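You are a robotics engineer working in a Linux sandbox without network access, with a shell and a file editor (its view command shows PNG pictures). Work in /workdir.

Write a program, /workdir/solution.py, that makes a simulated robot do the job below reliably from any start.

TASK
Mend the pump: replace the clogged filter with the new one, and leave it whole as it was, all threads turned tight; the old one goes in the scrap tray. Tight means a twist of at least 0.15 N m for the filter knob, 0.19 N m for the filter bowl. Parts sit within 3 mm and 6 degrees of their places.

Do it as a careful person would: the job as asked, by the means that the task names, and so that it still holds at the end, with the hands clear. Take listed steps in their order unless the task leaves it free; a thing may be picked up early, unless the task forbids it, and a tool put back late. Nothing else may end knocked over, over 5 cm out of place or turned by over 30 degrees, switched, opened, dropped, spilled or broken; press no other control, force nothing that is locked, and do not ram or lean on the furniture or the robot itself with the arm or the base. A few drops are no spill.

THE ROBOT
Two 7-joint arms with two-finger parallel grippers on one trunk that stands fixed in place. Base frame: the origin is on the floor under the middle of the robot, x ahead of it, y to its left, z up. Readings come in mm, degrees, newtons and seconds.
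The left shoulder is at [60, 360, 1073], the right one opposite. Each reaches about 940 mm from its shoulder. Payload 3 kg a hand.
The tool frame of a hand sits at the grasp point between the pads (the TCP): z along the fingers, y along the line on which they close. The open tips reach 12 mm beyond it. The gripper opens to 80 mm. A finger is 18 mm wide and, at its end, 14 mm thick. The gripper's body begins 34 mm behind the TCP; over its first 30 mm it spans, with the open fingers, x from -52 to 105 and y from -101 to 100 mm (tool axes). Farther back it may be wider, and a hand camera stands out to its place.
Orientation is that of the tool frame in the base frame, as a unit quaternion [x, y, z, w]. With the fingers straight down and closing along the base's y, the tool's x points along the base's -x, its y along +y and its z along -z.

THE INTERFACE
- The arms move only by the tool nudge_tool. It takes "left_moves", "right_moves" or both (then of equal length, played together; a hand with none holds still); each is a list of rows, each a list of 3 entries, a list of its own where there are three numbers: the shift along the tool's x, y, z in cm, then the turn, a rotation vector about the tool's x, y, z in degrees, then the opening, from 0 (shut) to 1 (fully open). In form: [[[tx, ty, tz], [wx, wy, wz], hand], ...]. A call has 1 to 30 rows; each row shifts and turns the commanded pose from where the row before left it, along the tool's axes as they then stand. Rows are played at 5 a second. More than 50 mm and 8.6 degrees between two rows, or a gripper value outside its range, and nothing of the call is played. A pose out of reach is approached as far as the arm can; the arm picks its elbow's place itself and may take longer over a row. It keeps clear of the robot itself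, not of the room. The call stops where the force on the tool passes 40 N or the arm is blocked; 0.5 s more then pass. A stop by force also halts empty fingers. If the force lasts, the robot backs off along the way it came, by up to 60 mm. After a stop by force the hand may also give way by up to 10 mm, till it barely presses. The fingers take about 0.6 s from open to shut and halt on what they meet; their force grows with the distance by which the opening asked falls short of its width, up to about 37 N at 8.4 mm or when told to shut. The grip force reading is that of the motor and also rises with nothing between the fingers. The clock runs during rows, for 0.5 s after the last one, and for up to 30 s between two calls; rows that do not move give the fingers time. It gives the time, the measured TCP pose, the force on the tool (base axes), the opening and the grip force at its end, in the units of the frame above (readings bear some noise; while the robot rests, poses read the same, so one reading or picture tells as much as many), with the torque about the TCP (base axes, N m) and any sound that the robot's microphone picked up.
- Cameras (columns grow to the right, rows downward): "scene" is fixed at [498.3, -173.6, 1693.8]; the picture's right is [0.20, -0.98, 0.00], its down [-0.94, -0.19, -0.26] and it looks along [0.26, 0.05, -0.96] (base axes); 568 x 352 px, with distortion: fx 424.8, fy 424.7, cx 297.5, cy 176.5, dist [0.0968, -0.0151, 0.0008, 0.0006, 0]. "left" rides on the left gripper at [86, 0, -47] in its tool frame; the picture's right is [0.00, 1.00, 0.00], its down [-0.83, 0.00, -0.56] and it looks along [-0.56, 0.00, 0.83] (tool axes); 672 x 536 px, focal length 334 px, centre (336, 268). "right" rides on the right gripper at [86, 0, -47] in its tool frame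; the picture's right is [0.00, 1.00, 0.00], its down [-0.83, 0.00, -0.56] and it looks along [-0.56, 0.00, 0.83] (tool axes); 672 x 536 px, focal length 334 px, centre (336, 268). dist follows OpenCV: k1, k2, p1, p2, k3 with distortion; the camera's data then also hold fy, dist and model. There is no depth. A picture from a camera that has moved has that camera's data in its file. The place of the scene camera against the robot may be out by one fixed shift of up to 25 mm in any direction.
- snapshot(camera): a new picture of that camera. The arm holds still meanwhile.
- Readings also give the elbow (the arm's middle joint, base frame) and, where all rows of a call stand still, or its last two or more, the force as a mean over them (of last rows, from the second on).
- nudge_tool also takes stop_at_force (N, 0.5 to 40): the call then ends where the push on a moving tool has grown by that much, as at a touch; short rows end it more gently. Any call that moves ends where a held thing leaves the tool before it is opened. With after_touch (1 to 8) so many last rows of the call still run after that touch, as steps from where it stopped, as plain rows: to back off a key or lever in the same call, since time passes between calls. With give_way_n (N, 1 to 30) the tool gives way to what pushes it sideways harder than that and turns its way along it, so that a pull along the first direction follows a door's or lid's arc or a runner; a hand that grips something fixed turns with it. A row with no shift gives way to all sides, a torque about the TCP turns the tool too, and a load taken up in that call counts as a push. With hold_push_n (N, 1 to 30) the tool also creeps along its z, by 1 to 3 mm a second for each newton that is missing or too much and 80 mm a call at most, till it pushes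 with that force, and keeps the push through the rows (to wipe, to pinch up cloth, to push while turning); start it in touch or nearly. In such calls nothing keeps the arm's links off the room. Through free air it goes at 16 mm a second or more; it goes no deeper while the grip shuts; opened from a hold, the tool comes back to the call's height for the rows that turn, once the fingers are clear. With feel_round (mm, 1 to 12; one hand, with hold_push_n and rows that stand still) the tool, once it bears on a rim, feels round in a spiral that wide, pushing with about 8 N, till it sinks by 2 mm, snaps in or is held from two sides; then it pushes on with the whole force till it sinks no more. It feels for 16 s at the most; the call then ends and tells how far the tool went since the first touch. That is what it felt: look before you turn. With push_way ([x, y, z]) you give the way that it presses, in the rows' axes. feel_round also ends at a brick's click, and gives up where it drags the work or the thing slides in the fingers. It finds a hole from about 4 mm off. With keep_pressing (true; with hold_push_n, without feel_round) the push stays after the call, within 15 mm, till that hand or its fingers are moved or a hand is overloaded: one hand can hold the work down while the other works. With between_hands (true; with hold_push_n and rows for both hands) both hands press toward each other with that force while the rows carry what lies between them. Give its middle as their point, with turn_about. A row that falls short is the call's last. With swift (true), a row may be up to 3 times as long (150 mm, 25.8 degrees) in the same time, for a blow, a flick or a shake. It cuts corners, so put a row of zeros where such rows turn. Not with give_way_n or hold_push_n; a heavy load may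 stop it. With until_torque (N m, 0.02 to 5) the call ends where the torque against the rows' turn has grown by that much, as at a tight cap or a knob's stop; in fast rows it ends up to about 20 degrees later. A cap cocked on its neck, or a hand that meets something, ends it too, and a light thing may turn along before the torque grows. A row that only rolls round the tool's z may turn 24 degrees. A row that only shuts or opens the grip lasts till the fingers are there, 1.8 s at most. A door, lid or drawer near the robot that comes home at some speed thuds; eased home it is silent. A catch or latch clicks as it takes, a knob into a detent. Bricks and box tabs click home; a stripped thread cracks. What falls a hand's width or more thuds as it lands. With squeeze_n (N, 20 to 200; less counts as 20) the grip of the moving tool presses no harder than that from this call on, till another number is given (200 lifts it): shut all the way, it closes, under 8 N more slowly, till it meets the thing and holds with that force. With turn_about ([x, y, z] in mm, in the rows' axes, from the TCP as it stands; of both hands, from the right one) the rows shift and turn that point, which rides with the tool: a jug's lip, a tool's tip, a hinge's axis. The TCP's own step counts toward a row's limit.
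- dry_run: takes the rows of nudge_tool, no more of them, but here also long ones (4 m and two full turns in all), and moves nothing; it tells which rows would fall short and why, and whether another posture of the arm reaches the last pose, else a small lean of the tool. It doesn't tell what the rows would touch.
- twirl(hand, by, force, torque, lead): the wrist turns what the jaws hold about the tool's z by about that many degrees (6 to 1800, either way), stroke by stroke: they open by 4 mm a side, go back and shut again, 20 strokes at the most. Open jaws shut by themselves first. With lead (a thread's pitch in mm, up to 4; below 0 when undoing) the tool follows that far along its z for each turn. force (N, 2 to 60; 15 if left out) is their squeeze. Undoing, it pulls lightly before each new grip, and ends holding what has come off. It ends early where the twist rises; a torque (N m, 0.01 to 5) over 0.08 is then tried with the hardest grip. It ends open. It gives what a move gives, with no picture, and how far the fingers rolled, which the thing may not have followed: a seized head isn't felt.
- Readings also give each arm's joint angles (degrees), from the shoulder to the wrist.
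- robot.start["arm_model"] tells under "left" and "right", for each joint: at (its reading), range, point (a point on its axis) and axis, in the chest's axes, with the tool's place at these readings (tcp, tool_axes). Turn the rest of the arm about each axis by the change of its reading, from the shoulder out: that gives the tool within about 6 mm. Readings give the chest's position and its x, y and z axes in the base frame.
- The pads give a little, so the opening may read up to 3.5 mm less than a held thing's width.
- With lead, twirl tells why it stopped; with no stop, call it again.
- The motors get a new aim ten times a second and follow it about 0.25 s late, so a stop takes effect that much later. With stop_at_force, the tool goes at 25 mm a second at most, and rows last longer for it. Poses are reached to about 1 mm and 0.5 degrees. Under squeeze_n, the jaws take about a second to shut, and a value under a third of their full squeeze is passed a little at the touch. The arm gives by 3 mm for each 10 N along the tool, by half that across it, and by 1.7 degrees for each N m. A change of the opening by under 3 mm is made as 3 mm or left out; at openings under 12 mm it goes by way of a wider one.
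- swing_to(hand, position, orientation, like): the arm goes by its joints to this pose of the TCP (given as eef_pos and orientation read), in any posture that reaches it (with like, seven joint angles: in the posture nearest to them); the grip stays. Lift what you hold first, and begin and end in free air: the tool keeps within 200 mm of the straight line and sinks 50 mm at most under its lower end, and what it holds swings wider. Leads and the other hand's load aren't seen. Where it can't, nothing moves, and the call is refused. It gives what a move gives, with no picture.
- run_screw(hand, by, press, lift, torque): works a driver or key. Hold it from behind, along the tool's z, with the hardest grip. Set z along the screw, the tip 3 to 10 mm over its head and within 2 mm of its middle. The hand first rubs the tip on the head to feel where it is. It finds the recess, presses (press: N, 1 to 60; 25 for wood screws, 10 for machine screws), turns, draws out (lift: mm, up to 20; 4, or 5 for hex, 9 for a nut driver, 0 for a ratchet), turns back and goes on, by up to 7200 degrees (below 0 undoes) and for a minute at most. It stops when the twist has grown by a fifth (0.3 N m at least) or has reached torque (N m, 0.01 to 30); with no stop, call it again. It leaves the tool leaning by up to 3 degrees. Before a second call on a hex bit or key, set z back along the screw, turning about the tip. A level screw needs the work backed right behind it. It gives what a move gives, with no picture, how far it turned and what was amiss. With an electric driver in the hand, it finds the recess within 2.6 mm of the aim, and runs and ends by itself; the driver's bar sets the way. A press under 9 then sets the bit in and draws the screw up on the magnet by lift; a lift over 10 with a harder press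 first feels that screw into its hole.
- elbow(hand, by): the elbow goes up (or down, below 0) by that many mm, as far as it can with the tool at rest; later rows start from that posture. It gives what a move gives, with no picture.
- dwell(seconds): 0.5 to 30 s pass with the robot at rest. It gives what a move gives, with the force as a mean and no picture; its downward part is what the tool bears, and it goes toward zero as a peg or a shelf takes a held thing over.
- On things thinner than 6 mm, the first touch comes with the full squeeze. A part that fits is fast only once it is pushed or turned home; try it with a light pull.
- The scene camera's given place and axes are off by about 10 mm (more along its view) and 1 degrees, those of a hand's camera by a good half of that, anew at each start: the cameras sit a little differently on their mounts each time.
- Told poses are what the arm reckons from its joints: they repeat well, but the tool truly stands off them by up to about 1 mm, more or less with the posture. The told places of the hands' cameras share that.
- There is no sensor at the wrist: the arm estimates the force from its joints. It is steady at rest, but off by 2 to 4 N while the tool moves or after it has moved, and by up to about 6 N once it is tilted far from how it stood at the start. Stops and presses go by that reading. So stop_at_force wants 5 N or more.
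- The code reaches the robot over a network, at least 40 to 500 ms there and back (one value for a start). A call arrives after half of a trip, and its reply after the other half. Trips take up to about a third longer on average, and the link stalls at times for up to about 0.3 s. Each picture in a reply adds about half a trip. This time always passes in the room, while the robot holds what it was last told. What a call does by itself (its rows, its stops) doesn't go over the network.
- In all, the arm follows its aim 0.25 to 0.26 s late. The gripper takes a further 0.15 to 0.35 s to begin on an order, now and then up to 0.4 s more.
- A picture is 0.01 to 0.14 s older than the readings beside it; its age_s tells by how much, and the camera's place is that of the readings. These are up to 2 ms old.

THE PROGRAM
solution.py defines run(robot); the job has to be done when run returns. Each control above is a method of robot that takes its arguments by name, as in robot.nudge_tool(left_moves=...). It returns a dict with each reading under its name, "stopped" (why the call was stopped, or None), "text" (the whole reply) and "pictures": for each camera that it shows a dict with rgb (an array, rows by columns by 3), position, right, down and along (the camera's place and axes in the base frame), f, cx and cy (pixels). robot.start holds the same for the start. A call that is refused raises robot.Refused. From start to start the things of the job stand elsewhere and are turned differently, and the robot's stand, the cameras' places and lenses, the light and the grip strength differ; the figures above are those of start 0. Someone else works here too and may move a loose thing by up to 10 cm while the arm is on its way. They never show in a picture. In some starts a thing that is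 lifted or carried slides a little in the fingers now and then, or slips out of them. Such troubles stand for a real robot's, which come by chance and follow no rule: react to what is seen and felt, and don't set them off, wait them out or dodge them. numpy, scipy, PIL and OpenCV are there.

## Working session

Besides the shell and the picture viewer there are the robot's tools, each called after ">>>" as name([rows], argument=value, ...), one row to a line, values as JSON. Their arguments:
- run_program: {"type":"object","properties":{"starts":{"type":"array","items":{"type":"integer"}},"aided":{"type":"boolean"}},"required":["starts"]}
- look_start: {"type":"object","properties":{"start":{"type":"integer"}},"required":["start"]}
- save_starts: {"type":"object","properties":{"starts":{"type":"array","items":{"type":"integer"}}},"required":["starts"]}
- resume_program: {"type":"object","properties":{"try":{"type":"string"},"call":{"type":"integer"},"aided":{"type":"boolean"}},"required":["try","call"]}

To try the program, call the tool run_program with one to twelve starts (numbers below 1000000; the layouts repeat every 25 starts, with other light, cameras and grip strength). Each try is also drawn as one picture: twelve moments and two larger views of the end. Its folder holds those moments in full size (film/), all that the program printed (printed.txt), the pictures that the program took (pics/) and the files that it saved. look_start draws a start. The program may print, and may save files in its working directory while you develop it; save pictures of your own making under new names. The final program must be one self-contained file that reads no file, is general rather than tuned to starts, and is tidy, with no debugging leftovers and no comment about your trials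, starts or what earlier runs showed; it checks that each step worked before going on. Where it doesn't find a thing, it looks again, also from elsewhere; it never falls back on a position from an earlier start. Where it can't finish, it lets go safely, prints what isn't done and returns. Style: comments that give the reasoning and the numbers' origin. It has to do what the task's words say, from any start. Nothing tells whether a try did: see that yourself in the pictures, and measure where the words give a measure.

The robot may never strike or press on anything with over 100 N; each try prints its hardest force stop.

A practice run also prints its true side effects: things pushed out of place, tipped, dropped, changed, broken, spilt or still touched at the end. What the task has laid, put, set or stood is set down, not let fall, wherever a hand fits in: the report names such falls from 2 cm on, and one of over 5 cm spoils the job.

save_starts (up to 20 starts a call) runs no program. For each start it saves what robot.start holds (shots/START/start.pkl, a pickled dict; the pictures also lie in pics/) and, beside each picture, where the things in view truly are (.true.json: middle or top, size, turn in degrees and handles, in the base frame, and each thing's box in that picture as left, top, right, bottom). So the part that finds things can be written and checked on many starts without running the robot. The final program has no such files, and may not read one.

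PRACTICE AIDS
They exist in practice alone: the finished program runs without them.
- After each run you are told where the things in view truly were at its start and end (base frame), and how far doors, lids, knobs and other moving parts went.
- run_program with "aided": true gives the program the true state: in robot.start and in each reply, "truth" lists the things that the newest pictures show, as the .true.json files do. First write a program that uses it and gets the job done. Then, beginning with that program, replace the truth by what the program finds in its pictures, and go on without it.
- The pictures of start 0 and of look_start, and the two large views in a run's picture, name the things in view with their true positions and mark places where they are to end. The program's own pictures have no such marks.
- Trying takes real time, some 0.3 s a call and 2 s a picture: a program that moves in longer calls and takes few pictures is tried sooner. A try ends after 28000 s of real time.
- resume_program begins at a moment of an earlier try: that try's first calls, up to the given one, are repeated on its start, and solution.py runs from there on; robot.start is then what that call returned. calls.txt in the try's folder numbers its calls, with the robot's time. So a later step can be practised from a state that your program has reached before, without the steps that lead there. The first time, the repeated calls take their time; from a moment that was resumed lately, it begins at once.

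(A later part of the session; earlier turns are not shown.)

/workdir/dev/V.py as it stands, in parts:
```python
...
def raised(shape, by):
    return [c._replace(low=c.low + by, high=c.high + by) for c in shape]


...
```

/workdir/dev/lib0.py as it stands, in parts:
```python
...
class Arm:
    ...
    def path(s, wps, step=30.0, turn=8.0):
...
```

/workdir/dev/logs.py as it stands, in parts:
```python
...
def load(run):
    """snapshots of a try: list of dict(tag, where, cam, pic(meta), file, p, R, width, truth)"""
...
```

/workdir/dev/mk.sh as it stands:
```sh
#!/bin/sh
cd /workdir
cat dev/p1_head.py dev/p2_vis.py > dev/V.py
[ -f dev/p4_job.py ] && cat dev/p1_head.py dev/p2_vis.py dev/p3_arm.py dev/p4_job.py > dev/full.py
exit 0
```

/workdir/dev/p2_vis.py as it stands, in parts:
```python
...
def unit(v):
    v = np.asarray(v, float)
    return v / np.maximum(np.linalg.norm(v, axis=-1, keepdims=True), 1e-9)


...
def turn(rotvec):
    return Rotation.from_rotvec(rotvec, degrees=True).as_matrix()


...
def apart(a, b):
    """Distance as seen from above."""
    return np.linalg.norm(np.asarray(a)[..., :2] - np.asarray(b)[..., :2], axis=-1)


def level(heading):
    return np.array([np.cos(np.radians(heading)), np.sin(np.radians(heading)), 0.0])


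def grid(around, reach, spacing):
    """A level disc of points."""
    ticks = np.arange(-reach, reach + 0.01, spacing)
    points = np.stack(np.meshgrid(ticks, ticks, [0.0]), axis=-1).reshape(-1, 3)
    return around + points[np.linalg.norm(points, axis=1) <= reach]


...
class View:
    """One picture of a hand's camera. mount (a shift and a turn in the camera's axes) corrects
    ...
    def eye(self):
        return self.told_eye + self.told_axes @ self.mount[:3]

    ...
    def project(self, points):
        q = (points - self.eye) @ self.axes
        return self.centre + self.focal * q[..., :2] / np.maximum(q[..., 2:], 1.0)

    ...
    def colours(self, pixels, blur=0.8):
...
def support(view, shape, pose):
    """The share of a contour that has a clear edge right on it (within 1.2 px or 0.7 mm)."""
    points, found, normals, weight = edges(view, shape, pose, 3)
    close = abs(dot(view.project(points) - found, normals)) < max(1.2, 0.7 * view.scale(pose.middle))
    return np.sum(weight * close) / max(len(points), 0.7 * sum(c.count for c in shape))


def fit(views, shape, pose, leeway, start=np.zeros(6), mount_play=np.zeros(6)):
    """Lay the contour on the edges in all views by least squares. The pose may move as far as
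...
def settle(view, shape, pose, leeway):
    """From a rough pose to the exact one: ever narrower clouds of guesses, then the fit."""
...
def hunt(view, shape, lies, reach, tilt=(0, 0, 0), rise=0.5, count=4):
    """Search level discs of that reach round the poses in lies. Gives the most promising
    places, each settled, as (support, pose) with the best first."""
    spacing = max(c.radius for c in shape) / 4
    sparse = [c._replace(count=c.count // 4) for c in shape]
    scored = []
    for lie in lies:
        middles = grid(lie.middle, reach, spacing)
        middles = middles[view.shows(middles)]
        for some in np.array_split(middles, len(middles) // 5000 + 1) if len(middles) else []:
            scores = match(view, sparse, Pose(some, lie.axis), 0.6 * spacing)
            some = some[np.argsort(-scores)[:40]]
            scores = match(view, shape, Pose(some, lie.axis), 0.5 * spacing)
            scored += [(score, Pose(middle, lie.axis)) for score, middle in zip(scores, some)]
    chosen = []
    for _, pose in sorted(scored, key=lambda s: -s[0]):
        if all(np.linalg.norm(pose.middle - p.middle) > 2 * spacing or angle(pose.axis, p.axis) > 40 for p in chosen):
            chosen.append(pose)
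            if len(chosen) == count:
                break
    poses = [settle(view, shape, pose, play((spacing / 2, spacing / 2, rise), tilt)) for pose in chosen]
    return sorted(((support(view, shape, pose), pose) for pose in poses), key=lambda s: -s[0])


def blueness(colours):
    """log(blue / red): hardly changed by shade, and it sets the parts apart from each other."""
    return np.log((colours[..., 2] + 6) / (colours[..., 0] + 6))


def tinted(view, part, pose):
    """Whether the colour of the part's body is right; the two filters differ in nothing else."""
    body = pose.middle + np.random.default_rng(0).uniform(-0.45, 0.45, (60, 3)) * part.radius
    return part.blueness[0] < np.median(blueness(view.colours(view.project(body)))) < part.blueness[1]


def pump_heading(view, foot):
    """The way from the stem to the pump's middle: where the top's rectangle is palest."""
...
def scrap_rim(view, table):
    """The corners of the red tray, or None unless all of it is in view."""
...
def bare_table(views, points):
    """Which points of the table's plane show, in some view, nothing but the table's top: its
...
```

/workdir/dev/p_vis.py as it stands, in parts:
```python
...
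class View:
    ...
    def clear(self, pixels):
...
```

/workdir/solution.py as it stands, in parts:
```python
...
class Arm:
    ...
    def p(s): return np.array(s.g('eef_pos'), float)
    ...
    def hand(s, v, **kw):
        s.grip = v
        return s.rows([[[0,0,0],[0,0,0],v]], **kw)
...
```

View /tmp/m.png

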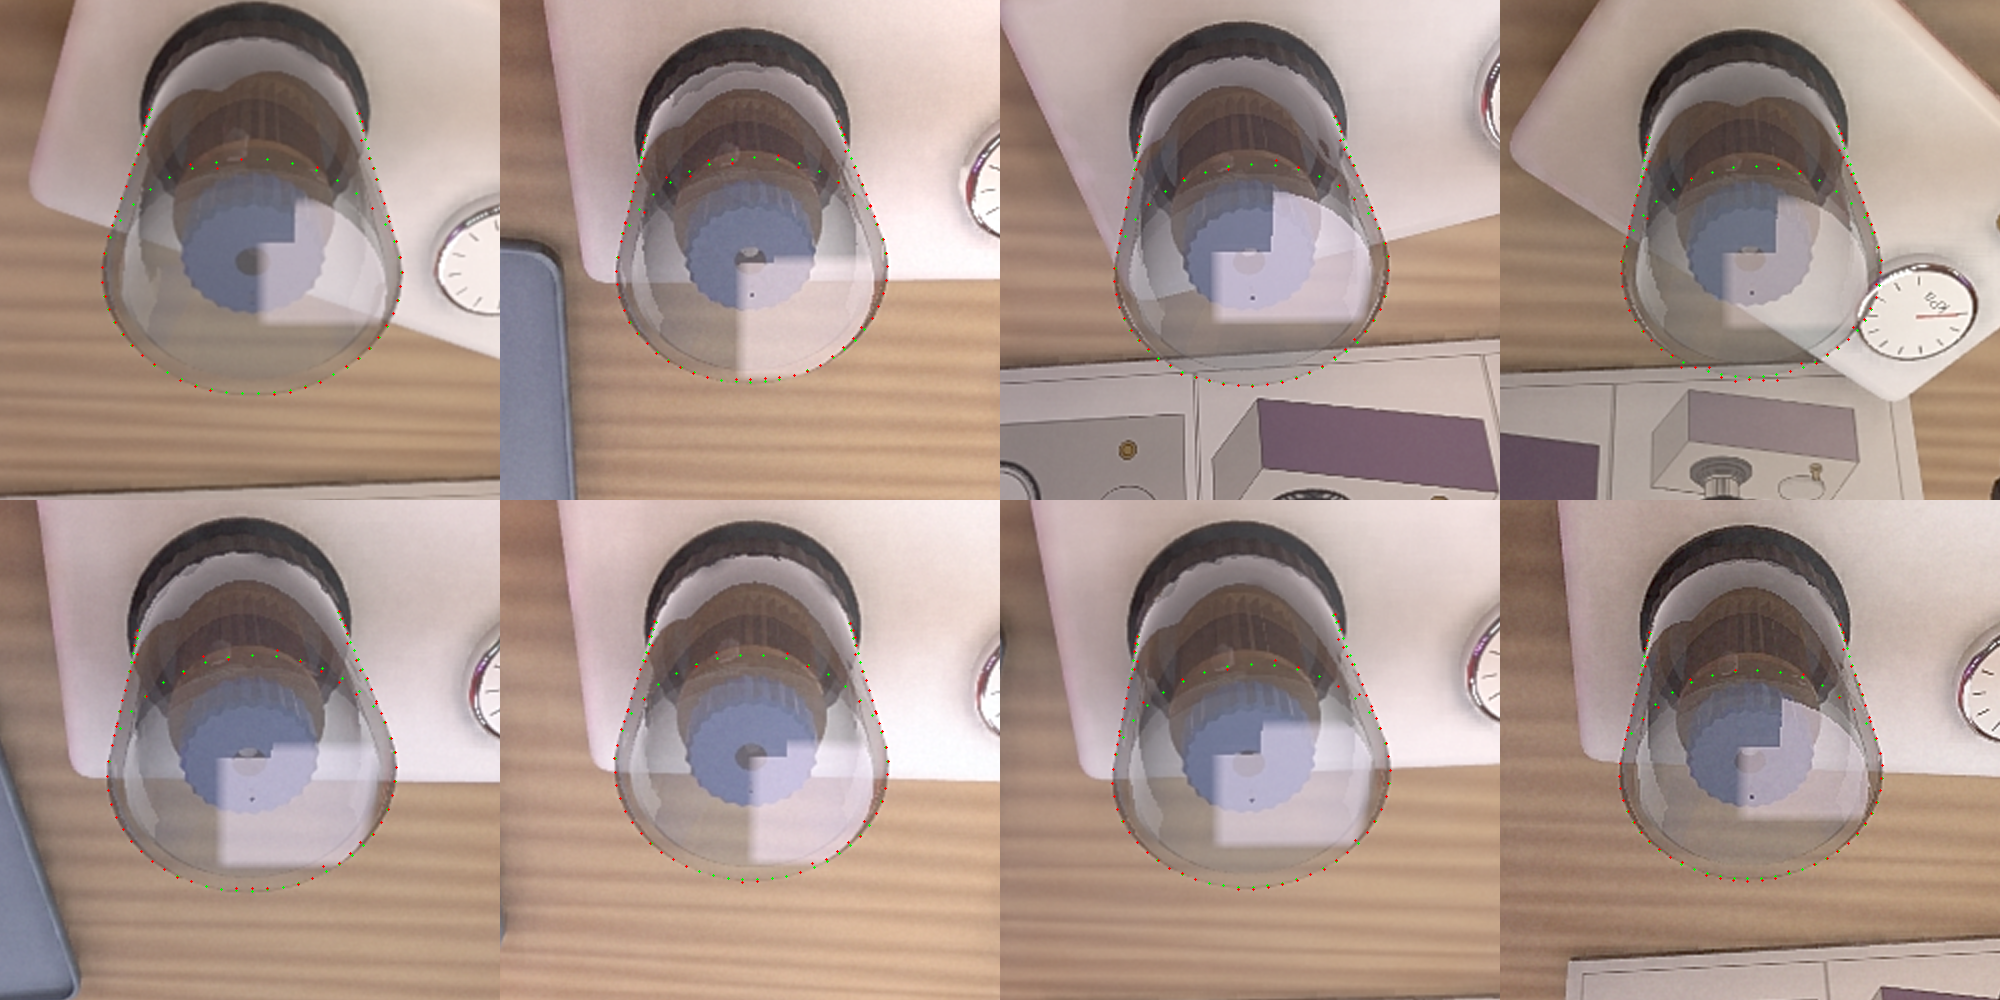

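```bash
cd /workdir; python - <<'E'
import pickle,glob
for run in sorted(glob.glob('/workdir/runs/0*/log.pkl')):
    log=pickle.load(open(run,'rb'))
    for n,kw,r in log:
        if n=='twirl' and kw['by']>0: print(run[14:26],{k:v for k,v in kw.items() if k[0]!='_' and k!='hand'}, r['clock'], r['right_eef_pos'], [l[:60] for l in r['text'].split('\n') if not l.startswith(('left_','right_','clock','chest'))], [(t['centre'][2],t['yaw']) for t in r['truth'] if t['name'] in('filter knob','filter bowl')])
E
sed -n '/def screw/,/def /p;/tighten/,+3p' dev/a1.py | head -40; grep -l twirl dev/e*.py; grep -h twirl runs/00[5-9]*/printed.txt runs/010*/printed.txt | cut -c1-220 | head
```

```text
dev/e2.py
dev/e3.py
dev/e4.py
dev/e6.py
dev/e8.py
[22] twirl  t=141.2 p=[706.8, -163.4, 867.2] q=[1.0, 0.001, -0.002, 0.002] F=[-0.1, -1.3, 0.6] T=[0.14, -0.03, -0.16] w=42.3 gf=0.0 q7=-141.6 stop=None
[24] twirl  t=204.2 p=[705.9, -163.0, 871.3] q=[0.904, 0.427, 0.003, 0.006] F=[0.4, 0.6, 0.6] T=[-0.04, -0.01, 0.04] w=42.7 gf=0.0 q7=-191.3 stop=None
[1] twirl  t=266.9 p=[706.0, -163.2, 874.0] q=[0.905, 0.425, 0.009, 0.003] F=[1.5, 0.0, 0.2] T=[0.09, 0.22, -0.03] w=42.3 gf=0.1 q7=-192.2 stop=None
[3] twirl  t=299.4 p=[705.8, -163.4, 881.0] q=[0.904, 0.427, 0.01, 0.0] F=[-0.8, 0.2, -1.4] T=[-0.02, -0.09, 0.01] w=26.2 gf=16.9 q7=-193.0 stop=it has come off its thread and is still held
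[1] twirl  t=464.5 p=[705.9, -163.3, 870.4] q=[0.771, 0.637, 0.004, 0.004] F=[-1.1, 0.1, 0.2] T=[-0.01, -0.09, -0.12] w=42.3 gf=0.1 q7=112.6 stop=None
[3] twirl  t=528.2 p=[705.6, -163.2, 868.7] q=[0.776, 0.631, -0.001, 0.001] F=[0.5, -0.7, 0.2] T=[0.08, -0.04, -0.01] w=43.0 gf=0.0 q7=111.4 stop=None
[5] twirl  t=555.7 p=[705.7, -163.6, 869.0] q=[0.421, 0.907, -0.002, 0.001] F=[-0.5, -0.2, 0.3] T=[0.04, -0.25, -0.16] w=42.3 gf=0.1 q7=64.0 stop=the twist at the wrist rose to the torque asked for
[20] twirl  t=741.3 p=[704.2, -163.5, 862.8] q=[-0.476, 0.88, -0.001, 0.002] F=[-0.4, -1.1, -0.7] T=[0.17, 0.04, -0.12] w=68.6 gf=0.0 q7=-34.1 stop=the twist at the wrist rose to the torque asked for
```

```bash
cd /workdir; sed -n '100,150p' dev/a1.py | cut -c1-200; tail -5 runs/011_start15/printed.txt | cut -c1-300
```

```text
    unscrew('filter bowl',3); park('filter bowl',(570,-420),945,800,1.0)
    b=hover('filter knob',910)
    for y in (-70,90,180): a.go(a.p,y); a.snap('ring knob')
    a.grip=0.6; b=T('filter knob'); a.go([b[0],b[1],900],180) ; a.go([b[0],b[1],866],180,step=12); a.snap('at knob')
    unscrew('filter knob',1); park('filter knob',(570,-570),905,754,0.7)
    b=hover('clogged filter',900); st['work']='clogged filter'
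    a.go([b[0],b[1],844],0,step=12); a.hand(0.0); inhand('grip old','clogged filter')
    a.go([b[0],b[1],915],0,step=12); inhand('lifted old','clogged filter')
    s=T('scrap tray'); d=s[:2]-SH[:2]; r=np.linalg.norm(d); u=d/r; xy=s[:2]-u*30
    ang=np.clip((r-30-760)/3.5,0,32); lean=np.array([u[1],-u[0]])*ang; yaw=np.degrees(np.arctan2(u[1],u[0]))
    a.go([*(xy-u*20),900],yaw,lean); inhand('carried old','clogged filter'); print('scrap',r,ang,a.p,a.yl())
    a.go([*xy,800],yaw,lean); a.go([*xy,765],yaw,lean,step=4,stop_at_force=7); a.hand(0.6); a.snap('set old'); st['work']=None
    a.go([*(xy-u*30),900],yaw,lean); a.snap('scrapped'); print('old',T('clogged filter')-T('scrap tray'),st['truth']['clogged filter']['tilt'])
    a.grip=0.85; a.go([650,-150,960],0); a.snap('survey3')
    f=T('filter'); a.go([f[0]-40,f[1],930],0); a.snap('above filter')
    f=hover('filter',830); st['work']='filter'
    a.go([f[0],f[1],f[2]+10],0,step=12); a.hand(0.0); inhand('grip new','filter')
    a.go([f[0],f[1],915],0,step=20); inhand('lifted new','filter')
    a.go([b[0],b[1],915],0); a.go([b[0],b[1],903],0); inhand('carried new','filter')
    a.go([b[0],b[1],835],0,step=4,stop_at_force=8); a.hand(0.7); a.snap('set new'); st['work']=None
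    a.go([b[0],b[1],910],0); a.snap('new on'); print('new',T('filter')-b)
    a.go([600,-560,930],0); a.snap('above knob')
    k=hover('filter knob',800); st['work']='filter knob'
    a.go([k[0],k[1],754],0,step=12); a.hand(0.0); inhand('grip knob','filter knob')
    a.go([k[0],k[1],900],0,step=20); inhand('lifted knob','filter knob')
    a.go([b[0],b[1],900],0); a.go([b[0],b[1],884],0); inhand('carried knob','filter knob')
    a.go([b[0],b[1],860],0,step=3,stop_at_force=7); a.hand(0.7); a.snap('set knob'); print('knob',T('filter knob')-b); st['work']=None
    a.go([b[0],b[1],930],0); a.grip=1.0
    a.go([560,-420,950],0); a.snap('above bowl')
    k=hover('filter bowl',860); st['work']='filter bowl'
    a.go([k[0],k[1],800],0,step=12); a.hand(0.0); inhand('grip bowl','filter bowl')
    a.go([k[0],k[1],950],0,step=20); inhand('lifted bowl','filter bowl')
    a.go([b[0],b[1],950],0); a.go([b[0],b[1],943],0); inhand('carried bowl','filter bowl')
    a.go([b[0],b[1],890],0,step=10); inhand('low bowl','filter bowl')
    a.go([b[0],b[1],860],0,step=3,stop_at_force=7); a.hand(1.0); a.snap('set bowl'); print('bowl',T('filter bowl')-b)
    a.go([b[0],b[1],930],0); a.snap('end')
   inhand grip bowl [-0.   0.3 21.5] tilt 0 w 54.5
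   inhand lifted bowl [-0.2 -0.  22. ] tilt 1 w 54.5
   inhand carried bowl [ 0.1 -0.1 22.2] tilt 1 w 54.5
   inhand low bowl [ 0.3  0.3 21.7] tilt 0 w 54.5
bowl [ 0.  0. 16.]
```

```bash
cd /workdir; cat > dev/p1_head.py <<'E'
"""Change the filter of the vacuum pump.

Bowl off, knob off, clogged filter into the scrap tray, new filter on, knob on and tight,
bowl on and tight. The right hand does the work and its camera does the seeing.

Every part is round about one axis, so it is found by the outline that a few circles would
show, and its pose is just a middle and an axis. Each step begins by looking where its part
is and ends by checking the result; after a slip, or when a thing was moved, it is run again.

Units are mm, degrees, N and N m, in the base frame unless a comment says otherwise.
"""
from collections import namedtuple
from itertools import product

import cv2
import numpy as np
from scipy.optimize import least_squares
from scipy.spatial.transform import Rotation

UP = np.array([0.0, 0.0, 1.0])

Pose = namedtuple("Pose", "middle axis")
Curve = namedtuple("Curve", "kind radius low high key count")
Thread = namedtuple("Thread", "pitch tight stride")
Part = namedtuple("Part", "name shape mounted_shape radius height seat grip blueness thread")


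class Mishap(Exception):
    """Something went other than planned. The step may still work when it is run again."""


# ---------------------------------------------------------------- the things of the job

# A key weighs the step in red, green and blue from outside an edge to inside it.
DARK, PALE, BLUE, ANY = (-1 / 3,) * 3, (1 / 3,) * 3, (-1.0, 0.0, 0.6), (0.0,) * 3
BLACK = (-1 / 8,) * 3  # black on white: only a very strong step counts in full

# The edges that this pump's parts show (see contour), heights counted from a part's middle.
KNOB_BODY = (Curve("low", 13.5, -3.1, 6.1, BLUE, 24), Curve("high", 13.5, -3.1, 6.1, BLUE, 24),
             Curve("side", 13.7, -3.1, 6.1, BLUE, 8), Curve("bore", 3.1, -7.5, 7.2, (0, 0, -1), 12))
FILTER_BODY = (Curve("low", 17.0, -19.7, 19.7, ANY, 24), Curve("high", 17.0, -19.7, 19.7, ANY, 24),
               Curve("side", 16.5, -17.0, 17.0, ANY, 16), Curve("bore", 5.7, -19.7, 19.7, DARK, 16))
WHITE_CAPS = (Curve("lip", 17.0, -17.0, 17.0, PALE, 16), Curve("low", 17.0, -17.0, 17.0, ANY, 12))
GLASS = (Curve("side", 26.7, -25.4, 30.0, ANY, 20), Curve("high", 26.6, -25.4, 34.0, ANY, 28))
COLLAR = (Curve("low", 27.4, -36.9, -25.6, DARK, 40), Curve("high", 27.5, -36.9, -25.6, DARK, 16),
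          Curve("through", 23.8, -36.9, -25.6, PALE, 24))

# seat: height of the middle over the table when the part is in its place on the pump.
# grip: the TCP goes this far above the middle, which keeps the fingertips (12 beyond the TCP)
#       off what lies under the part and the palm (34 behind it) off its top.
# blueness: the range of its colour (see blueness); it alone tells the two filters apart.
# thread: the pitch, the twist that the task calls tight, and the turn between two readings
#       of the twist, which is small for the bowl because it comes home hard.
KNOB = Part("knob", KNOB_BODY, KNOB_BODY, 13.4, 15.0, 121.5, 7.5, (0.25, 3.0), Thread(1.0, 0.15, 6.0))
BOWL = Part("bowl", GLASS + COLLAR, GLASS, 27.3, 75.2, 103.6, 20.0, (-3.0, 3.0), Thread(3.0, 0.19, 2.5))
NEW = Part("new filter", FILTER_BODY + WHITE_CAPS, FILTER_BODY, 16.7, 40.0, 94.0, 10.0, (-0.65, 0.3), None)
OLD = Part("clogged filter", FILTER_BODY, FILTER_BODY, 16.7, 40.0, 94.0, 10.0, (-3.0, -0.7), None)
THREAD_LENGTH = 6.0  # both threaded parts stand this much higher when they just rest on their threads

# The pump is placed by the foot of its stem: the point of the filter's axis at table height.
FLANGE = (Curve("low", 30.4, 62.1, 67.0, BLACK, 48),)
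WHOLE_STEM = FLANGE + tuple(c._replace(low=c.low + KNOB.seat, high=c.high + KNOB.seat) for c in KNOB_BODY)
PUMP_TOP, GAUGE_TOP, STUD_TOP = 60.0, 85.0, 124.0
PUMP_SHORT, PUMP_LONG = 55.0, 126.0  # from the stem to three sides of the case, and to the gauge's end
SCRAP_SIZE, SCRAP_RIM, TRAY_FLOOR = (130.0, 150.0), 28.0, 4.0

E
python - <<'E'
s=open('/workdir/dev/p2_vis.py').read()
s=s.replace("sparse = [c._replace(count=c.count // 4) for c in shape]","sparse = tuple(c._replace(count=c.count // 4) for c in shape)")
open('/workdir/dev/p2_vis.py','w').write(s)
E
cat > dev/p3_arm.py <<'E'

# ---------------------------------------------------------------- the arm

FINGERTIP = 12.1  # how far the fingertips reach beyond the TCP
SHOULDER = np.array([60.0, -360.0, 1073.0])

# A stance of the hand. yaw turns it about the vertical; at 0 the fingers close along y and the
# camera is on the robot's side. lean then tips it about the closing line, camera side up.
Stance = namedtuple("Stance", "tcp yaw lean")


def facing(yaw, lean):
    return turn(yaw * UP) @ turn([0.0, lean, 0.0]) @ np.diag([-1.0, 1.0, -1.0])


def hand_boxes(opening):
    """The room that the hand takes, as boxes in the tool frame; mirrored in y, one half is given."""
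    pad = opening / 2
    return np.array([[(-10, pad, -12), (10, pad + 18, FINGERTIP)], [(-13, pad, -34), (13, pad + 32, -12)],
                     [(-52, 0, -130), (40, 101, -34)],  # the palm
                     [(40, 0, -90), (105, 25, -34)],  # the camera
                     [(-60, 0, -260), (60, 60, -100)]])  # the wrist


def hand_drop(lean):
    """How far the lowest corner of the hand lies under the TCP."""
    boxes = hand_boxes(80.0)
    down = -UP @ facing(0.0, lean)
    return np.maximum(boxes[:, 0] * down, boxes[:, 1] * down).sum(1).max()


def clearance(stance, opening, points):
    """The gap between the hand and the nearest of these points."""
    local = (points - stance.tcp) @ facing(stance.yaw, stance.lean)
    local[:, 1] = abs(local[:, 1])
    return min(np.linalg.norm(np.maximum(0, np.maximum(low - local, local - high)), axis=1).min()
               for low, high in hand_boxes(opening))


class Arm:
    def __init__(self, robot, side):
        self.robot, self.side, self.reply = robot, side, robot.start
        self.opening = 80.0
        self.mount = np.zeros(6)

    def read(self, name):
        return np.array(self.reply[f"{self.side}_{name}"], float)

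    @property
    def tcp(self):
        return self.read("eef_pos")

    @property
    def tool(self):
        return Rotation.from_quat(self.read("orientation")).as_matrix()

    @property
    def stance(self):
        """The wrist turns through nearly a full circle, and its last joint tells which way round
        the yaw has to be counted: with the arm ahead, the two add up to about 20."""
        tool = self.tool
        yaw = np.degrees(np.arctan2(-tool[0, 1], tool[1, 1]))
        yaw += 360 * np.round((20 - self.read("joint angles")[6] - yaw) / 360)
        return Stance(self.tcp, yaw, np.degrees(np.arctan2(-tool[:, 2] @ level(yaw), -tool[2, 2])))

    def call(self, control, **arguments):
        """Run a control and give the reason why it stopped early ("" if it did not)."""
        self.reply = getattr(self.robot, control)(**arguments)
        stopped = self.reply["stopped"] or ""
        if "left the tool" in stopped:
            raise Mishap("it slipped out of the fingers")
        return stopped

    def play(self, steps, **options):
        """Play (shift in mm, turn) steps, given in the tool's axes, at the present opening."""
        rows = [[(np.array(shift) / 10).tolist(), list(map(float, spin)), self.opening / 80] for shift, spin in steps]
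        for first in range(0, len(rows), 30):
            stopped = self.call("nudge_tool", **{f"{self.side}_moves": rows[first:first + 30]}, **options)
            if stopped:
                return stopped
        return ""

    def steps_to(self, goal, stride, swing=8.0):
        """A straight way to a stance. It starts from the measured pose, so errors do not add up."""
        start, tool = self.stance, self.tool
        shift, yaw, lean = goal.tcp - start.tcp, goal.yaw - start.yaw, goal.lean - start.lean
        count = int(np.ceil(max(np.linalg.norm(shift) / stride, np.hypot(yaw, lean) / swing, 1)))
        steps = []
        for share in np.arange(1, count + 1) / count:
            ahead = facing(start.yaw + share * yaw, start.lean + share * lean)
            steps.append((tool.T @ shift / count, Rotation.from_matrix(tool.T @ ahead).as_rotvec(degrees=True)))
            tool = ahead
        return steps

    def reaches(self, goal):
        rows = [[(shift / 10).tolist(), spin.tolist(), self.opening / 80]
                for shift, spin in self.steps_to(goal, 80.0, 25.0)]
        return "every row is in reach" in self.robot.dry_run(**{f"{self.side}_moves": rows})["text"]

    def go(self, goal, within=2.5, stride=35.0):
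        """Move through free air. A long move ends up to 2 mm off, which a second one takes out."""
        for _ in range(3):
            if self.play(self.steps_to(goal, stride)):
                raise Mishap("the hand met something on its way")
            if np.linalg.norm(self.tcp - goal.tcp) < within:
                return
        if np.linalg.norm(self.tcp - goal.tcp) > 4:
            raise Mishap("the arm does not get there")

    def feel(self, shift):
        """Move by that much unless something is in the way, and tell whether something was.
        The force estimate jumps by some newtons in motion, so a single stop may be false:
        only two stops at the same place count."""
        start, way, last = self.stance, unit(shift), np.inf
        goal = start._replace(tcp=start.tcp + shift)
        for _ in range(8):
            if not self.play(self.steps_to(goal, 3.5), stop_at_force=7):
                return False
            here = self.tcp
            if np.linalg.norm(here - last) < 1.0:
                break
            last = here
            self.play([(self.tool.T @ way * -2.0, (0, 0, 0))])
        return True

    def jaws(self, opening):
        """Open to that many mm, or shut with the hardest grip."""
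        self.opening = float(opening)
        self.play([((0, 0, 0), (0, 0, 0))], squeeze_n=200)

    def roll(self, by, stride=4.0):
        """Turn about the tool's axis; above 0 tightens a right-hand thread."""
        count = int(np.ceil(abs(by) / stride))
        self.play([((0, 0, 0), (0, 0, by / count))] * count)

    def look(self):
        picture = self.robot.snapshot(camera=self.side)["pictures"][self.side]
        return View(picture, self.mount, self.tcp, self.tool, float(self.read("width")))

E
cat > dev/p4_job.py <<'E'

# ---------------------------------------------------------------- the job

# Places over the right arm's work area from which its camera takes in the table.
OUTLOOKS = [np.array(p, float) for p in ((590, -190, 1060), (560, -480, 1060), (560, 40, 1060), (700, -330, 1060))]
LEFT_REST = np.array([430.0, 380.0, 1100.0])  # in front of its own shoulder, out of the right arm's way
TRAVEL = 190.0  # height of the empty TCP over the table: 37 of air between fingertips and bowl
CARRY = 142.0  # height of a carried part's lowest point: 13 over the knob
YAWS = (-85.0, 222.0)  # what the wrist's last joint allows
LEANS = (-25.0, 60.0)  # what the table allows at a low grip before camera or palm touch it
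SURE, LIKELY = 0.75, 0.55  # support of a contour: parts reach 0.8 to 1, chance likenesses about 0.4
TRIES = 6


def cloud(part, pose):
    """Points all over a part's round side."""
    across = unit(np.cross(pose.axis, [0.6, 0.8, 0.1]))
    ring = turn(np.outer(np.arange(0, 360, 20), pose.axis)) @ across * part.radius
    return np.concatenate([pose.middle + ring + z * pose.axis for z in np.linspace(-0.5, 0.5, 9) * part.height])


def depth(part, axis):
    """How far a part's lowest point lies under its middle."""
    return abs(axis[2]) * part.height / 2 + np.hypot(*axis[:2]) * part.radius


def slant(held):
    """The lean of the hand at which a held part (its pose in the tool frame) is upright."""
    return np.degrees(np.arctan2(held.axis[0], -held.axis[2]))


def holding(held, middle, yaw, lean):
    """The stance that brings a held part's middle to that place."""
    return Stance(middle - facing(yaw, lean) @ held.middle, yaw, lean)


def in_hand(pose, stance):
    """A part's pose in the tool frame once the jaws have shut and centred it."""
    tool = facing(stance.yaw, stance.lean)
    return Pose((pose.middle - stance.tcp) @ tool * [1, 0, 1], unit(pose.axis @ tool * [1, 0, 1]))


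def lean_to_set_down(held):
    """Upright if the hand can lean that far, or to within 22 degrees: the parts only topple
    beyond 35. Otherwise on its side, from where the next grip can stand it up."""
    wanted = (slant(held) + 110) % 360 - 110
    if not LEANS[0] - 22 <= wanted <= LEANS[1] + 22:
        wanted -= 90 * np.sign(wanted)
    return float(np.clip(wanted, *LEANS))


class Job:
    def __init__(self, robot):
        self.robot, self.arm = robot, Arm(robot, "right")
        self.foot = self.heading = self.tray = None  # of the pump's stem, its case, and the scrap tray
        self.overviews = []
        self.places = {}  # where each part was last seen or left
        self.part = self.held = None  # what is in the hand, and its pose in the tool frame
        self.failed_grips = []

    # ------------------------------------------------------------ getting about

    def height(self, over_table):
        return self.foot[2] + over_table

    def safe_height(self, lean):
        """The height of the TCP at which the hand and its load clear everything on the table."""
        if self.part is None:
            return self.height(TRAVEL - FINGERTIP + hand_drop(lean))
        tool = facing(0.0, lean)
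        load = depth(self.part, tool @ self.held.axis) - (tool @ self.held.middle)[2]
        return self.height(CARRY + max(load, hand_drop(lean)))

    def rise(self):
        here = self.arm.stance
        if here.tcp[2] < self.safe_height(here.lean) - 3:
            self.arm.go(here._replace(tcp=np.r_[here.tcp[:2], self.safe_height(here.lean)]), stride=20)
        self.check_grip()

    def over(self, goal):
        """Go to the safe height above a stance (or to the stance itself, if that is higher)."""
        self.rise()
        self.arm.go(goal._replace(tcp=np.r_[goal.tcp[:2], max(goal.tcp[2], self.safe_height(goal.lean))]))
        self.check_grip()

    def obstacles(self, but=None):
        """Points on everything tall that the hand has to keep clear of."""
        x, y, z = np.mgrid[-PUMP_SHORT:PUMP_LONG:19j, -PUMP_SHORT:PUMP_SHORT:12j, 0:1:7j].reshape(3, -1, 1)
        case = x * level(self.heading) + y * level(self.heading + 90) + z * np.where(x > 55, GAUGE_TOP, PUMP_TOP) * UP
        flange = grid(74 * UP, 30, 7.5)
        stem = np.outer(np.linspace(74, STUD_TOP, 8), UP)
        points = [self.foot + np.concatenate([case, flange, stem])]
        if self.tray is not None:
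            points += [np.linspace(a, b, 20) + SCRAP_RIM * UP for a, b in zip(self.tray, np.roll(self.tray, 1, 0))]
        points += [cloud(part, pose) for part, pose in self.places.items() if part not in (but, self.part)]
        return np.concatenate(points)

    def first_in_reach(self, choices):
        """Of (cost, stance, ...) choices, the cheapest that the arm reaches with 5 mm to spare."""
        self.rise()
        for choice in sorted(choices, key=lambda c: c[0]):
            stance = choice[1]
            outward = unit(stance.tcp - SHOULDER)
            wrist = stance.tcp - 207 * facing(stance.yaw, stance.lean)[:, 2]
            # The flange of the wrist never gets farther than 830 from the shoulder: no need to ask.
            if np.linalg.norm(wrist - SHOULDER) < 830 and self.arm.reaches(stance._replace(tcp=stance.tcp + 5 * outward)):
                return choice[1:]
        raise Mishap("there is no clear way for the hand to get there")

    # ------------------------------------------------------------ the pump

    def find_pump(self):
        """Find the stem, the height of the table, and how the camera really sits on the hand."""
        self.overviews = []
        for outlook in OUTLOOKS:
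            self.arm.go(Stance(outlook, 0.0, 0.0))
            self.overviews.append(self.arm.look())
            ahead = [Pose(np.r_[outlook[:2] + [100, 0], z], UP) for z in range(640, 860, 25)]  # any usual table
            found = hunt(self.overviews[-1], WHOLE_STEM, ahead, 330, rise=12)
            if found and found[0][0] > 0.7:
                break
        else:
            raise Mishap("the pump is not to be seen")
        self.foot = found[0][1].middle
        views = self.overviews[-1:]

        # Seen from four sides, a wrong place of the camera turns with the hand while the stem
        # stays put; that sets the two apart. Only the height needs a touch.
        seen = []
        for yaw in (190.0, 100.0, -70.0, 0.0):
            self.over(Stance(self.foot + (TRAVEL + 10) * UP, yaw, 0.0))
            view = self.arm.look()
            found = hunt(view, WHOLE_STEM, [Pose(self.foot + z * UP, UP) for z in (-10, 10)], 35, rise=8, count=2)
            if found and found[0][0] > LIKELY:
                seen.append((view, found[0][1].middle))
        if len(seen) < 3:
            raise Mishap("the pump's stem is not to be made out")
        terms = np.vstack([np.c_[np.eye(3)[:, :2], -view.told_axes] for view, _ in seen])
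        solved = np.linalg.lstsq(terms, np.concatenate([at - self.foot * UP for _, at in seen]), rcond=None)[0]
        self.foot[:2] = solved[:2]
        table = self.feel_top(BOWL, 25.0) - BOWL.seat - BOWL.height / 2
        self.arm.mount[:3] += solved[2:] + seen[0][0].told_axes.T @ UP * (table - self.foot[2])
        self.foot[2] = table

        # A hand camera sits off by some 5 mm and half a degree. The far view is added last, as
        # its edges only come within reach once the turn of the camera is roughly known.
        near = [view for view, _ in seen]
        for some in (near, near + views):
            pose = fit(some, WHOLE_STEM, Pose(self.foot, UP), play((2, 2, 0)), mount_play=np.repeat([5.0, 0.5], 3))
            self.foot = pose.middle
        if np.median([support(view, WHOLE_STEM, pose) for view in near]) < 0.65:
            self.arm.mount[:] = 0
            raise Mishap("the views of the pump do not agree")
        self.places = {part: Pose(self.foot + part.seat * UP, UP) for part in (BOWL, KNOB, OLD)}
        self.survey(self.overviews)

    def survey(self, views=()):
        """Take stock from above: the lie of the pump and the scrap tray, and the free table."""
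        self.overviews = list(views)
        for outlook in OUTLOOKS[len(views):2]:
            self.over(Stance(outlook, 0.0, 0.0))
            self.overviews.append(self.arm.look())
        central = min(self.overviews, key=lambda view: apart(view.tcp, self.foot))
        self.heading = pump_heading(central, self.foot)
        self.note_tray(central)

    def note_tray(self, view):
        rim = scrap_rim(view, self.foot[2])
        if rim is not None:
            self.tray = rim
        return rim is not None

    def note_stem(self, view, reach):
        """Update the stem from its flange, the one piece that shows whatever is on it."""
        for quality, pose in hunt(view, FLANGE, [Pose(self.foot, UP)], reach, rise=0.3):
            ring = pose.middle + PUMP_TOP * UP + 38 * unit(grid(0, 1, 0.25) + 1e-3 * (view.eye - pose.middle) * [1, 1, 0])
            on_white = np.median(blueness(view.colours(view.project(ring)))) > -0.45
            if quality > 0.8 and on_white:
                shift = (pose.middle - self.foot) * [1, 1, 0]
                self.places = {part: Pose(at.middle + shift, at.axis) if self.mounted(part, at) else at
                               for part, at in self.places.items()}
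                self.foot = self.foot + shift
                return True
        return False

    def visit_stem(self, yaw=0.0):
        """Hover right over the stem, wherever it now stands, and give the view from there."""
        before = self.foot
        for attempt in range(TRIES):
            self.over(Stance(self.foot, yaw, 0.0))
            view = self.arm.look()
            if not (self.note_stem(view, 10) or self.note_stem(view, 140)):
                self.over(Stance(OUTLOOKS[attempt % len(OUTLOOKS)], 0.0, 0.0))
                self.note_stem(self.arm.look(), 300)
            elif apart(self.foot, before) > 25:
                before = self.foot
                self.survey()
            elif apart(self.foot, self.arm.tcp) < 8:
                return view
        raise Mishap("the pump's stem is not to be seen")

    def mounted(self, part, pose):
        """Whether a part sits on the stem, home or not."""
        return apart(pose.middle, self.foot) < 8 and pose.axis[2] > 0.97 and pose.middle[2] > self.height(part.seat - 5)

    def on_stem(self, view, part):
        """The pose of a part on the stem, or None if the view does not show it there."""
        guesses = [settle(view, part.mounted_shape, Pose(self.foot + (part.seat + z) * UP, UP), play((0.4, 0.4, 2)))
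                   for z in (0, THREAD_LENGTH)]
        pose = max(guesses, key=lambda guess: support(view, part.mounted_shape, guess))
        return pose if support(view, part.mounted_shape, pose) > LIKELY and tinted(view, part, pose) else None

    def feel_top(self, part, margin):
        """The height of the top of a part on the stem, by a light touch of the shut fingers."""
        expected = self.height(part.seat + part.height / 2 + FINGERTIP)
        self.over(Stance(self.foot, 0.0, 0.0))
        self.arm.jaws(0)
        self.arm.go(Stance(np.r_[self.foot[:2], expected + margin], 0.0, 0.0), within=1.0, stride=15)
        touched = self.arm.feel(-2 * margin * UP)
        top = self.arm.tcp[2] - FINGERTIP
        self.arm.opening = 80.0
        self.arm.go(self.arm.stance._replace(tcp=self.arm.tcp + 15 * UP), stride=5)
        self.rise()
        if not touched:
            raise Mishap(f"the {part.name} is not to be felt on the pump")
        return top

    # ------------------------------------------------------------ finding loose parts

    def pick_out(self, view, part, around, reach):
        """The pose of a loose part in a view, or None. It may stand or lie on the table, in a
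        tray or on the pump; the rarer and costlier ways are only tried if need be."""
        ends = [UP, -UP] if part.thread else [UP]
        sides = [level(heading) for heading in range(0, 360 if part.thread else 180, 15)]
        best = (LIKELY, None)
        for floor, axes, tilt in product_of_lies(ends, sides):
            lies = [Pose(np.r_[around[:2], self.height(floor + depth(part, axis))], axis) for axis in axes]
            for quality, pose in hunt(view, part.shape, lies, reach, tilt, rise=1.5, count=5):
                if quality > best[0] and self.on_case(pose.middle) == (floor == PUMP_TOP) and tinted(view, part, pose):
                    best = (quality, pose)
            if best[0] > SURE:
                break
        return best[1]

    def on_case(self, point):
        along, across = (point - self.foot) @ level(self.heading), (point - self.foot) @ level(self.heading + 90)
        return -PUMP_SHORT < along < PUMP_LONG and abs(across) < PUMP_SHORT

    def find(self, part):
        """Look for a part where it was last, then from the side, then all over the table."""
        last = self.places.pop(part, None)
        stations = [Stance(outlook, yaw, 0.0) for yaw in (0.0, 150.0) for outlook in OUTLOOKS]
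        if last is not None:
            if apart(last.middle, self.foot) < 60:
                pose = self.on_stem(self.visit_stem(), part)
                if pose:
                    return self.places.setdefault(part, pose)
            spot = SHOULDER + unit((last.middle - SHOULDER) * [1, 1, 0]) * min(apart(last.middle, SHOULDER), 740)
            stations[:0] = [Stance(np.r_[spot[:2], self.height(TRAVEL + z)], yaw, 0.0) for z, yaw in ((10, 0.0), (50, 160.0))]
        for station in stations:
            self.over(station)
            pose = self.pick_out(self.arm.look(), part, station.tcp + 40 * level(station.yaw), 330)
            if pose:
                return self.places.setdefault(part, pose)
        if last is not None:
            self.places[part] = last
        raise Mishap(f"the {part.name} is not to be seen")

    # ------------------------------------------------------------ gripping and setting down

    def grips(self, part, pose):
        """All clear ways to take a loose part, as (cost, stance, pose with its axis toward the
        end that will be up). The pads always close on the round side."""
        points, floor = self.obstacles(but=part), pose.middle[2] - depth(part, pose.axis)
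        lying = abs(pose.axis[2]) < 0.7
        heading = np.degrees(np.arctan2(pose.axis[1], pose.axis[0]))
        yaws = heading + np.arange(-180, 361, 180) if lying else np.arange(-75, 215, 15)
        for yaw, lean in product(yaws[(yaws > YAWS[0]) & (yaws < YAWS[1])], (0.0, -12.0, -22.0, 15.0, 30.0)):
            # A filter has no top of its own: its end toward the camera is the one that can be raised.
            axis = pose.axis if part.thread else pose.axis * np.sign(pose.axis @ (-level(yaw) if lying else UP))
            tcp = pose.middle + (part.grip * axis + 6 * UP if lying else part.grip * UP)
            stance = Stance(np.r_[tcp[:2], max(tcp[2], floor + 2.5 + hand_drop(lean))], float(yaw), lean)
            gap = clearance(stance, 2 * part.radius + 24, points)
            if gap > 2 and stance.tcp[2] < tcp[2] + 4:
                held = in_hand(Pose(pose.middle, axis), stance)
                awry = 0 if part is OLD else abs((slant(held) - lean_to_set_down(held) + 180) % 360 - 180)
                failures = sum(abs(yaw - failed) < 20 for failed in self.failed_grips)
                cost = awry + abs(lean) / 2 + abs(yaw) / 50 + 2 * max(0, 12 - gap) + 40 * failures
                yield cost, stance, Pose(pose.middle, axis)

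    def pick_up(self, part, pose):
        """Come down over a loose part and take it, once two looks in a row agree on its place."""
        self.arm.opening = min(80.0, 2 * part.radius + 24)
        for _ in range(TRIES):
            stance, pose = self.first_in_reach(self.grips(part, pose))
            hover = stance._replace(tcp=stance.tcp + 50 * UP)
            if apart(self.arm.tcp, hover.tcp) > 3 or abs(self.arm.stance.yaw - hover.yaw) > 3:
                self.over(hover)
            self.arm.go(hover, within=1.0, stride=25)
            view = self.arm.look()
            lying = abs(pose.axis[2]) < 0.7
            now = settle(view, part.shape, pose, play((3, 3, 1), (2, 2, 5) if lying else (0, 0, 0)))
            if support(view, part.shape, now) > LIKELY and apart(now.middle, pose.middle) < 4:
                break
            pose = self.find(part)
        else:
            raise Mishap(f"the {part.name} does not keep still")
        self.places[part] = now
        self.failed_grips.append(stance.yaw)
        stance = stance._replace(tcp=stance.tcp + now.middle - pose.middle)
        self.arm.go(stance._replace(tcp=stance.tcp + 40 * UP), within=0.6)
        self.take(part, now, stance)
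        self.failed_grips = []

    def take(self, part, pose, stance):
        """Feel down round a part to the given stance and shut the jaws on it."""
        if self.arm.feel(stance.tcp - self.arm.tcp) and self.arm.tcp[2] > stance.tcp[2] + 2.5:
            raise Mishap(f"the fingers came down on something at the {part.name}")
        self.arm.jaws(0)
        self.part, self.held = part, in_hand(pose, self.arm.stance)
        self.check_grip()

    def check_grip(self):
        """The pads give, so the opening reads up to 3.5 under the width of what they hold."""
        if self.part is not None and not -4.5 < self.arm.read("width") - 2 * self.part.radius < 3:
            raise Mishap(f"the {self.part.name} is not in the fingers")

    def note_held(self, view):
        """Follow a slide in the fingers. One view tells little about a shift along its own line
        of sight, so the known pose is kept unless another fits clearly better."""
        tool, shape = self.arm.tool, self.part.shape
        known = Pose(self.arm.tcp + tool @ self.held.middle, tool @ self.held.axis)
        still, slid = (settle(view, shape, known, play(shift, tilt, tool))
                       for shift, tilt in (((0.5, 0.3, 0.4), (0.5, 0.7, 0)), ((3, 0.3, 3), (0.5, 5, 0))))
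        best = slid if support(view, shape, slid) > max(support(view, shape, still) + 0.1, LIKELY) else still
        self.held = Pose((best.middle - self.arm.tcp) @ tool, best.axis @ tool)

    def held_pose(self):
        return Pose(self.arm.tcp + self.arm.tool @ self.held.middle, self.arm.tool @ self.held.axis)

    def let_go(self):
        """Open the jaws by 9 a side and note where the part is left."""
        self.places[self.part] = self.held_pose()
        opening, self.part = max(2 * self.part.radius, float(self.arm.read("width"))) + 18, None
        self.arm.jaws(min(80.0, opening))

    def landing(self, middle, floor, yaw, lean):
        """The stance at which the held part meets a level floor at that place, or gets as near
        to it as the hand's own corners allow."""
        low = depth(self.part, facing(yaw, lean) @ self.held.axis)
        stance = holding(self.held, np.r_[middle[:2], floor + low], yaw, lean)
        return stance._replace(tcp=np.r_[stance.tcp[:2], max(stance.tcp[2], floor + hand_drop(lean) + 3)])

    def set_down(self, stance):
        """Lower the held part until it touches, let go, and draw back along the fingers."""
        self.over(stance)
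        self.arm.go(stance._replace(tcp=stance.tcp + 22 * UP), stride=25)
        self.check_grip()
        spare = np.clip(stance.tcp[2] - self.height(hand_drop(stance.lean) + 3), 0, 10)
        touched = self.arm.feel((stance.tcp[2] - spare - self.arm.tcp[2]) * UP)
        if spare > 6 and not touched:
            raise Mishap("there is nothing there to stand it on")
        self.let_go()
        self.arm.go(stance._replace(tcp=self.arm.tcp - 40 * self.arm.tool[:, 2]), stride=12)

    def park(self):
        """Stand the held part on free table near the pump, well in from any edge."""
        lean = lean_to_set_down(self.held)
        spots = grid(np.r_[SHOULDER[:2] + [550, 0], self.foot[2]], 420, 6)
        taken = spots[~bare_table(self.overviews, spots)]
        spots = grid(np.r_[SHOULDER[:2] + [550, 0], self.foot[2]], 300, 20)
        spots = spots[(apart(spots, SHOULDER) > 430) & (apart(spots, SHOULDER) < 700)]
        room = np.array([apart(taken, spot).min() for spot in spots])
        points, choices = self.obstacles(), []
        for spot, free in zip(spots[room > 45], room[room > 45]):
            for rank, yaw in enumerate((0.0, 180.0) if lean < 20 else (90.0, -70.0, 130.0)):
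                stance = self.landing(spot, self.foot[2], yaw, lean)
                if clearance(stance, 80.0, points) > 25 and apart(points, spot).min() > 80:
                    choices.append((apart(spot, self.foot) - 3 * min(free, 85) + 60 * rank, stance))
        self.set_down(self.first_in_reach(choices)[0])

    def fetch(self, part, pose):
        """Get a loose part upright into the hand; one that lies takes a second or third grip."""
        for _ in range(TRIES):
            self.pick_up(part, pose)
            if abs(slant(self.held)) < 8:
                return
            self.park()
            pose = self.find(part)
        raise Mishap(f"the {part.name} will not stand")

    # ------------------------------------------------------------ work on the stem

    def straddle(self, part, view):
        """Bring the open jaws round a part on the stem, exactly on the stem's axis: turning
        about any other line would drag the pump along."""
        pose = self.on_stem(view, part)
        if pose is None:
            raise Mishap(f"the {part.name} is not on the pump")
        self.places[part] = pose
        stance = self.arm.stance._replace(tcp=np.r_[self.foot[:2], pose.middle[2] + part.grip], lean=0.0)
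        self.arm.opening = min(80.0, 2 * part.radius + 20)
        self.arm.go(stance._replace(tcp=np.r_[self.foot[:2], pose.middle[2] + part.height / 2 + 20]), within=0.5, stride=15)
        self.take(part, pose, stance)
        self.arm.go(stance, within=0.6)

    def twirl(self, part, way):
        """A minute of strokes on (way 1) or off (-1) the thread. The squeeze is light, so that
        the pads slip before the pump is turned."""
        self.part = None
        stopped = self.arm.call("twirl", hand=self.arm.side, by=1800 * way, force=18, lead=way * part.thread.pitch,
                                **({"torque": part.thread.tight} if way > 0 else {}))
        self.arm.opening = float(self.arm.read("width"))
        return stopped

    def open_up(self, part):
        self.part = None
        self.arm.jaws(min(80.0, 2 * part.radius + 18))

    def draw_off(self, part):
        """Lift the held part off the stem; False, with the jaws open, if it is still fast."""
        if self.arm.feel(12 * UP):
            self.open_up(part)
            return False
        self.rise()
        return True

    def unscrew(self, part):
        """Undo a part and lift it off."""
        for attempt in range(TRIES):
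            self.straddle(part, self.visit_stem())
            above = self.places[part].middle[2] - self.height(part.seat)
            if above > THREAD_LENGTH - 1:
                if self.draw_off(part):
                    return
                continue_from = self.arm.tcp
            elif above < 1.5:
                self.arm.roll(-40)  # a tight thread wants the hardest grip for its first 20 or so
            held = self.held
            if "come off" in self.twirl(part, -1):
                self.arm.jaws(0)
                self.part, self.held = part, held
                if self.draw_off(part):
                    return
            self.open_up(part)
        raise Mishap(f"the {part.name} does not come off")

    def lower_onto_stem(self):
        """Line the held part up over the stem, lower it as far as it goes by itself, let go."""
        part = self.part
        rest = part.seat + (THREAD_LENGTH if part.thread else 0)
        hover = CARRY + part.height / 2
        for _ in range(TRIES):
            stance = holding(self.held, self.foot + hover * UP, 0.0, slant(self.held))
            if apart(self.arm.tcp, stance.tcp) > 10:
                self.over(stance)
            self.arm.go(stance, within=0.6)
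            self.check_grip()
            view = self.arm.look()
            self.note_held(view)
            if not self.note_stem(view, 10):
                self.visit_stem()
            elif apart(self.held_pose().middle, self.foot) < 3 and abs(slant(self.held) - stance.lean) < 3:
                break
        else:
            raise Mishap(f"the {part.name} cannot be lined up")
        lean = slant(self.held)
        self.arm.go(holding(self.held, self.foot + (hover - 6) * UP, 0.0, lean), within=0.4)
        self.arm.feel(holding(self.held, self.foot + (rest - 8) * UP, 0.0, lean).tcp - self.arm.tcp)
        for _ in range(2):
            if self.held_pose().middle[2] > self.height(rest + 1.5):  # it stands on a rim or on the stud's tip
                self.arm.play([((0, 0, 0), (0, 0, 0))] * 3, hold_push_n=8, feel_round=4)
        self.check_grip()
        if self.held_pose().middle[2] > self.height(rest + 2.5) and self.draw_off(part):
            raise Mishap(f"the {part.name} does not go onto the stem")
        if self.part:
            self.let_go()

    def screw_home(self, part):
        """Run a part down its thread until the twist rises and a touch finds it at its seat."""
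        for _ in range(TRIES):
            self.straddle(part, self.visit_stem())
            twist_rose = self.twirl(part, 1)
            self.open_up(part)
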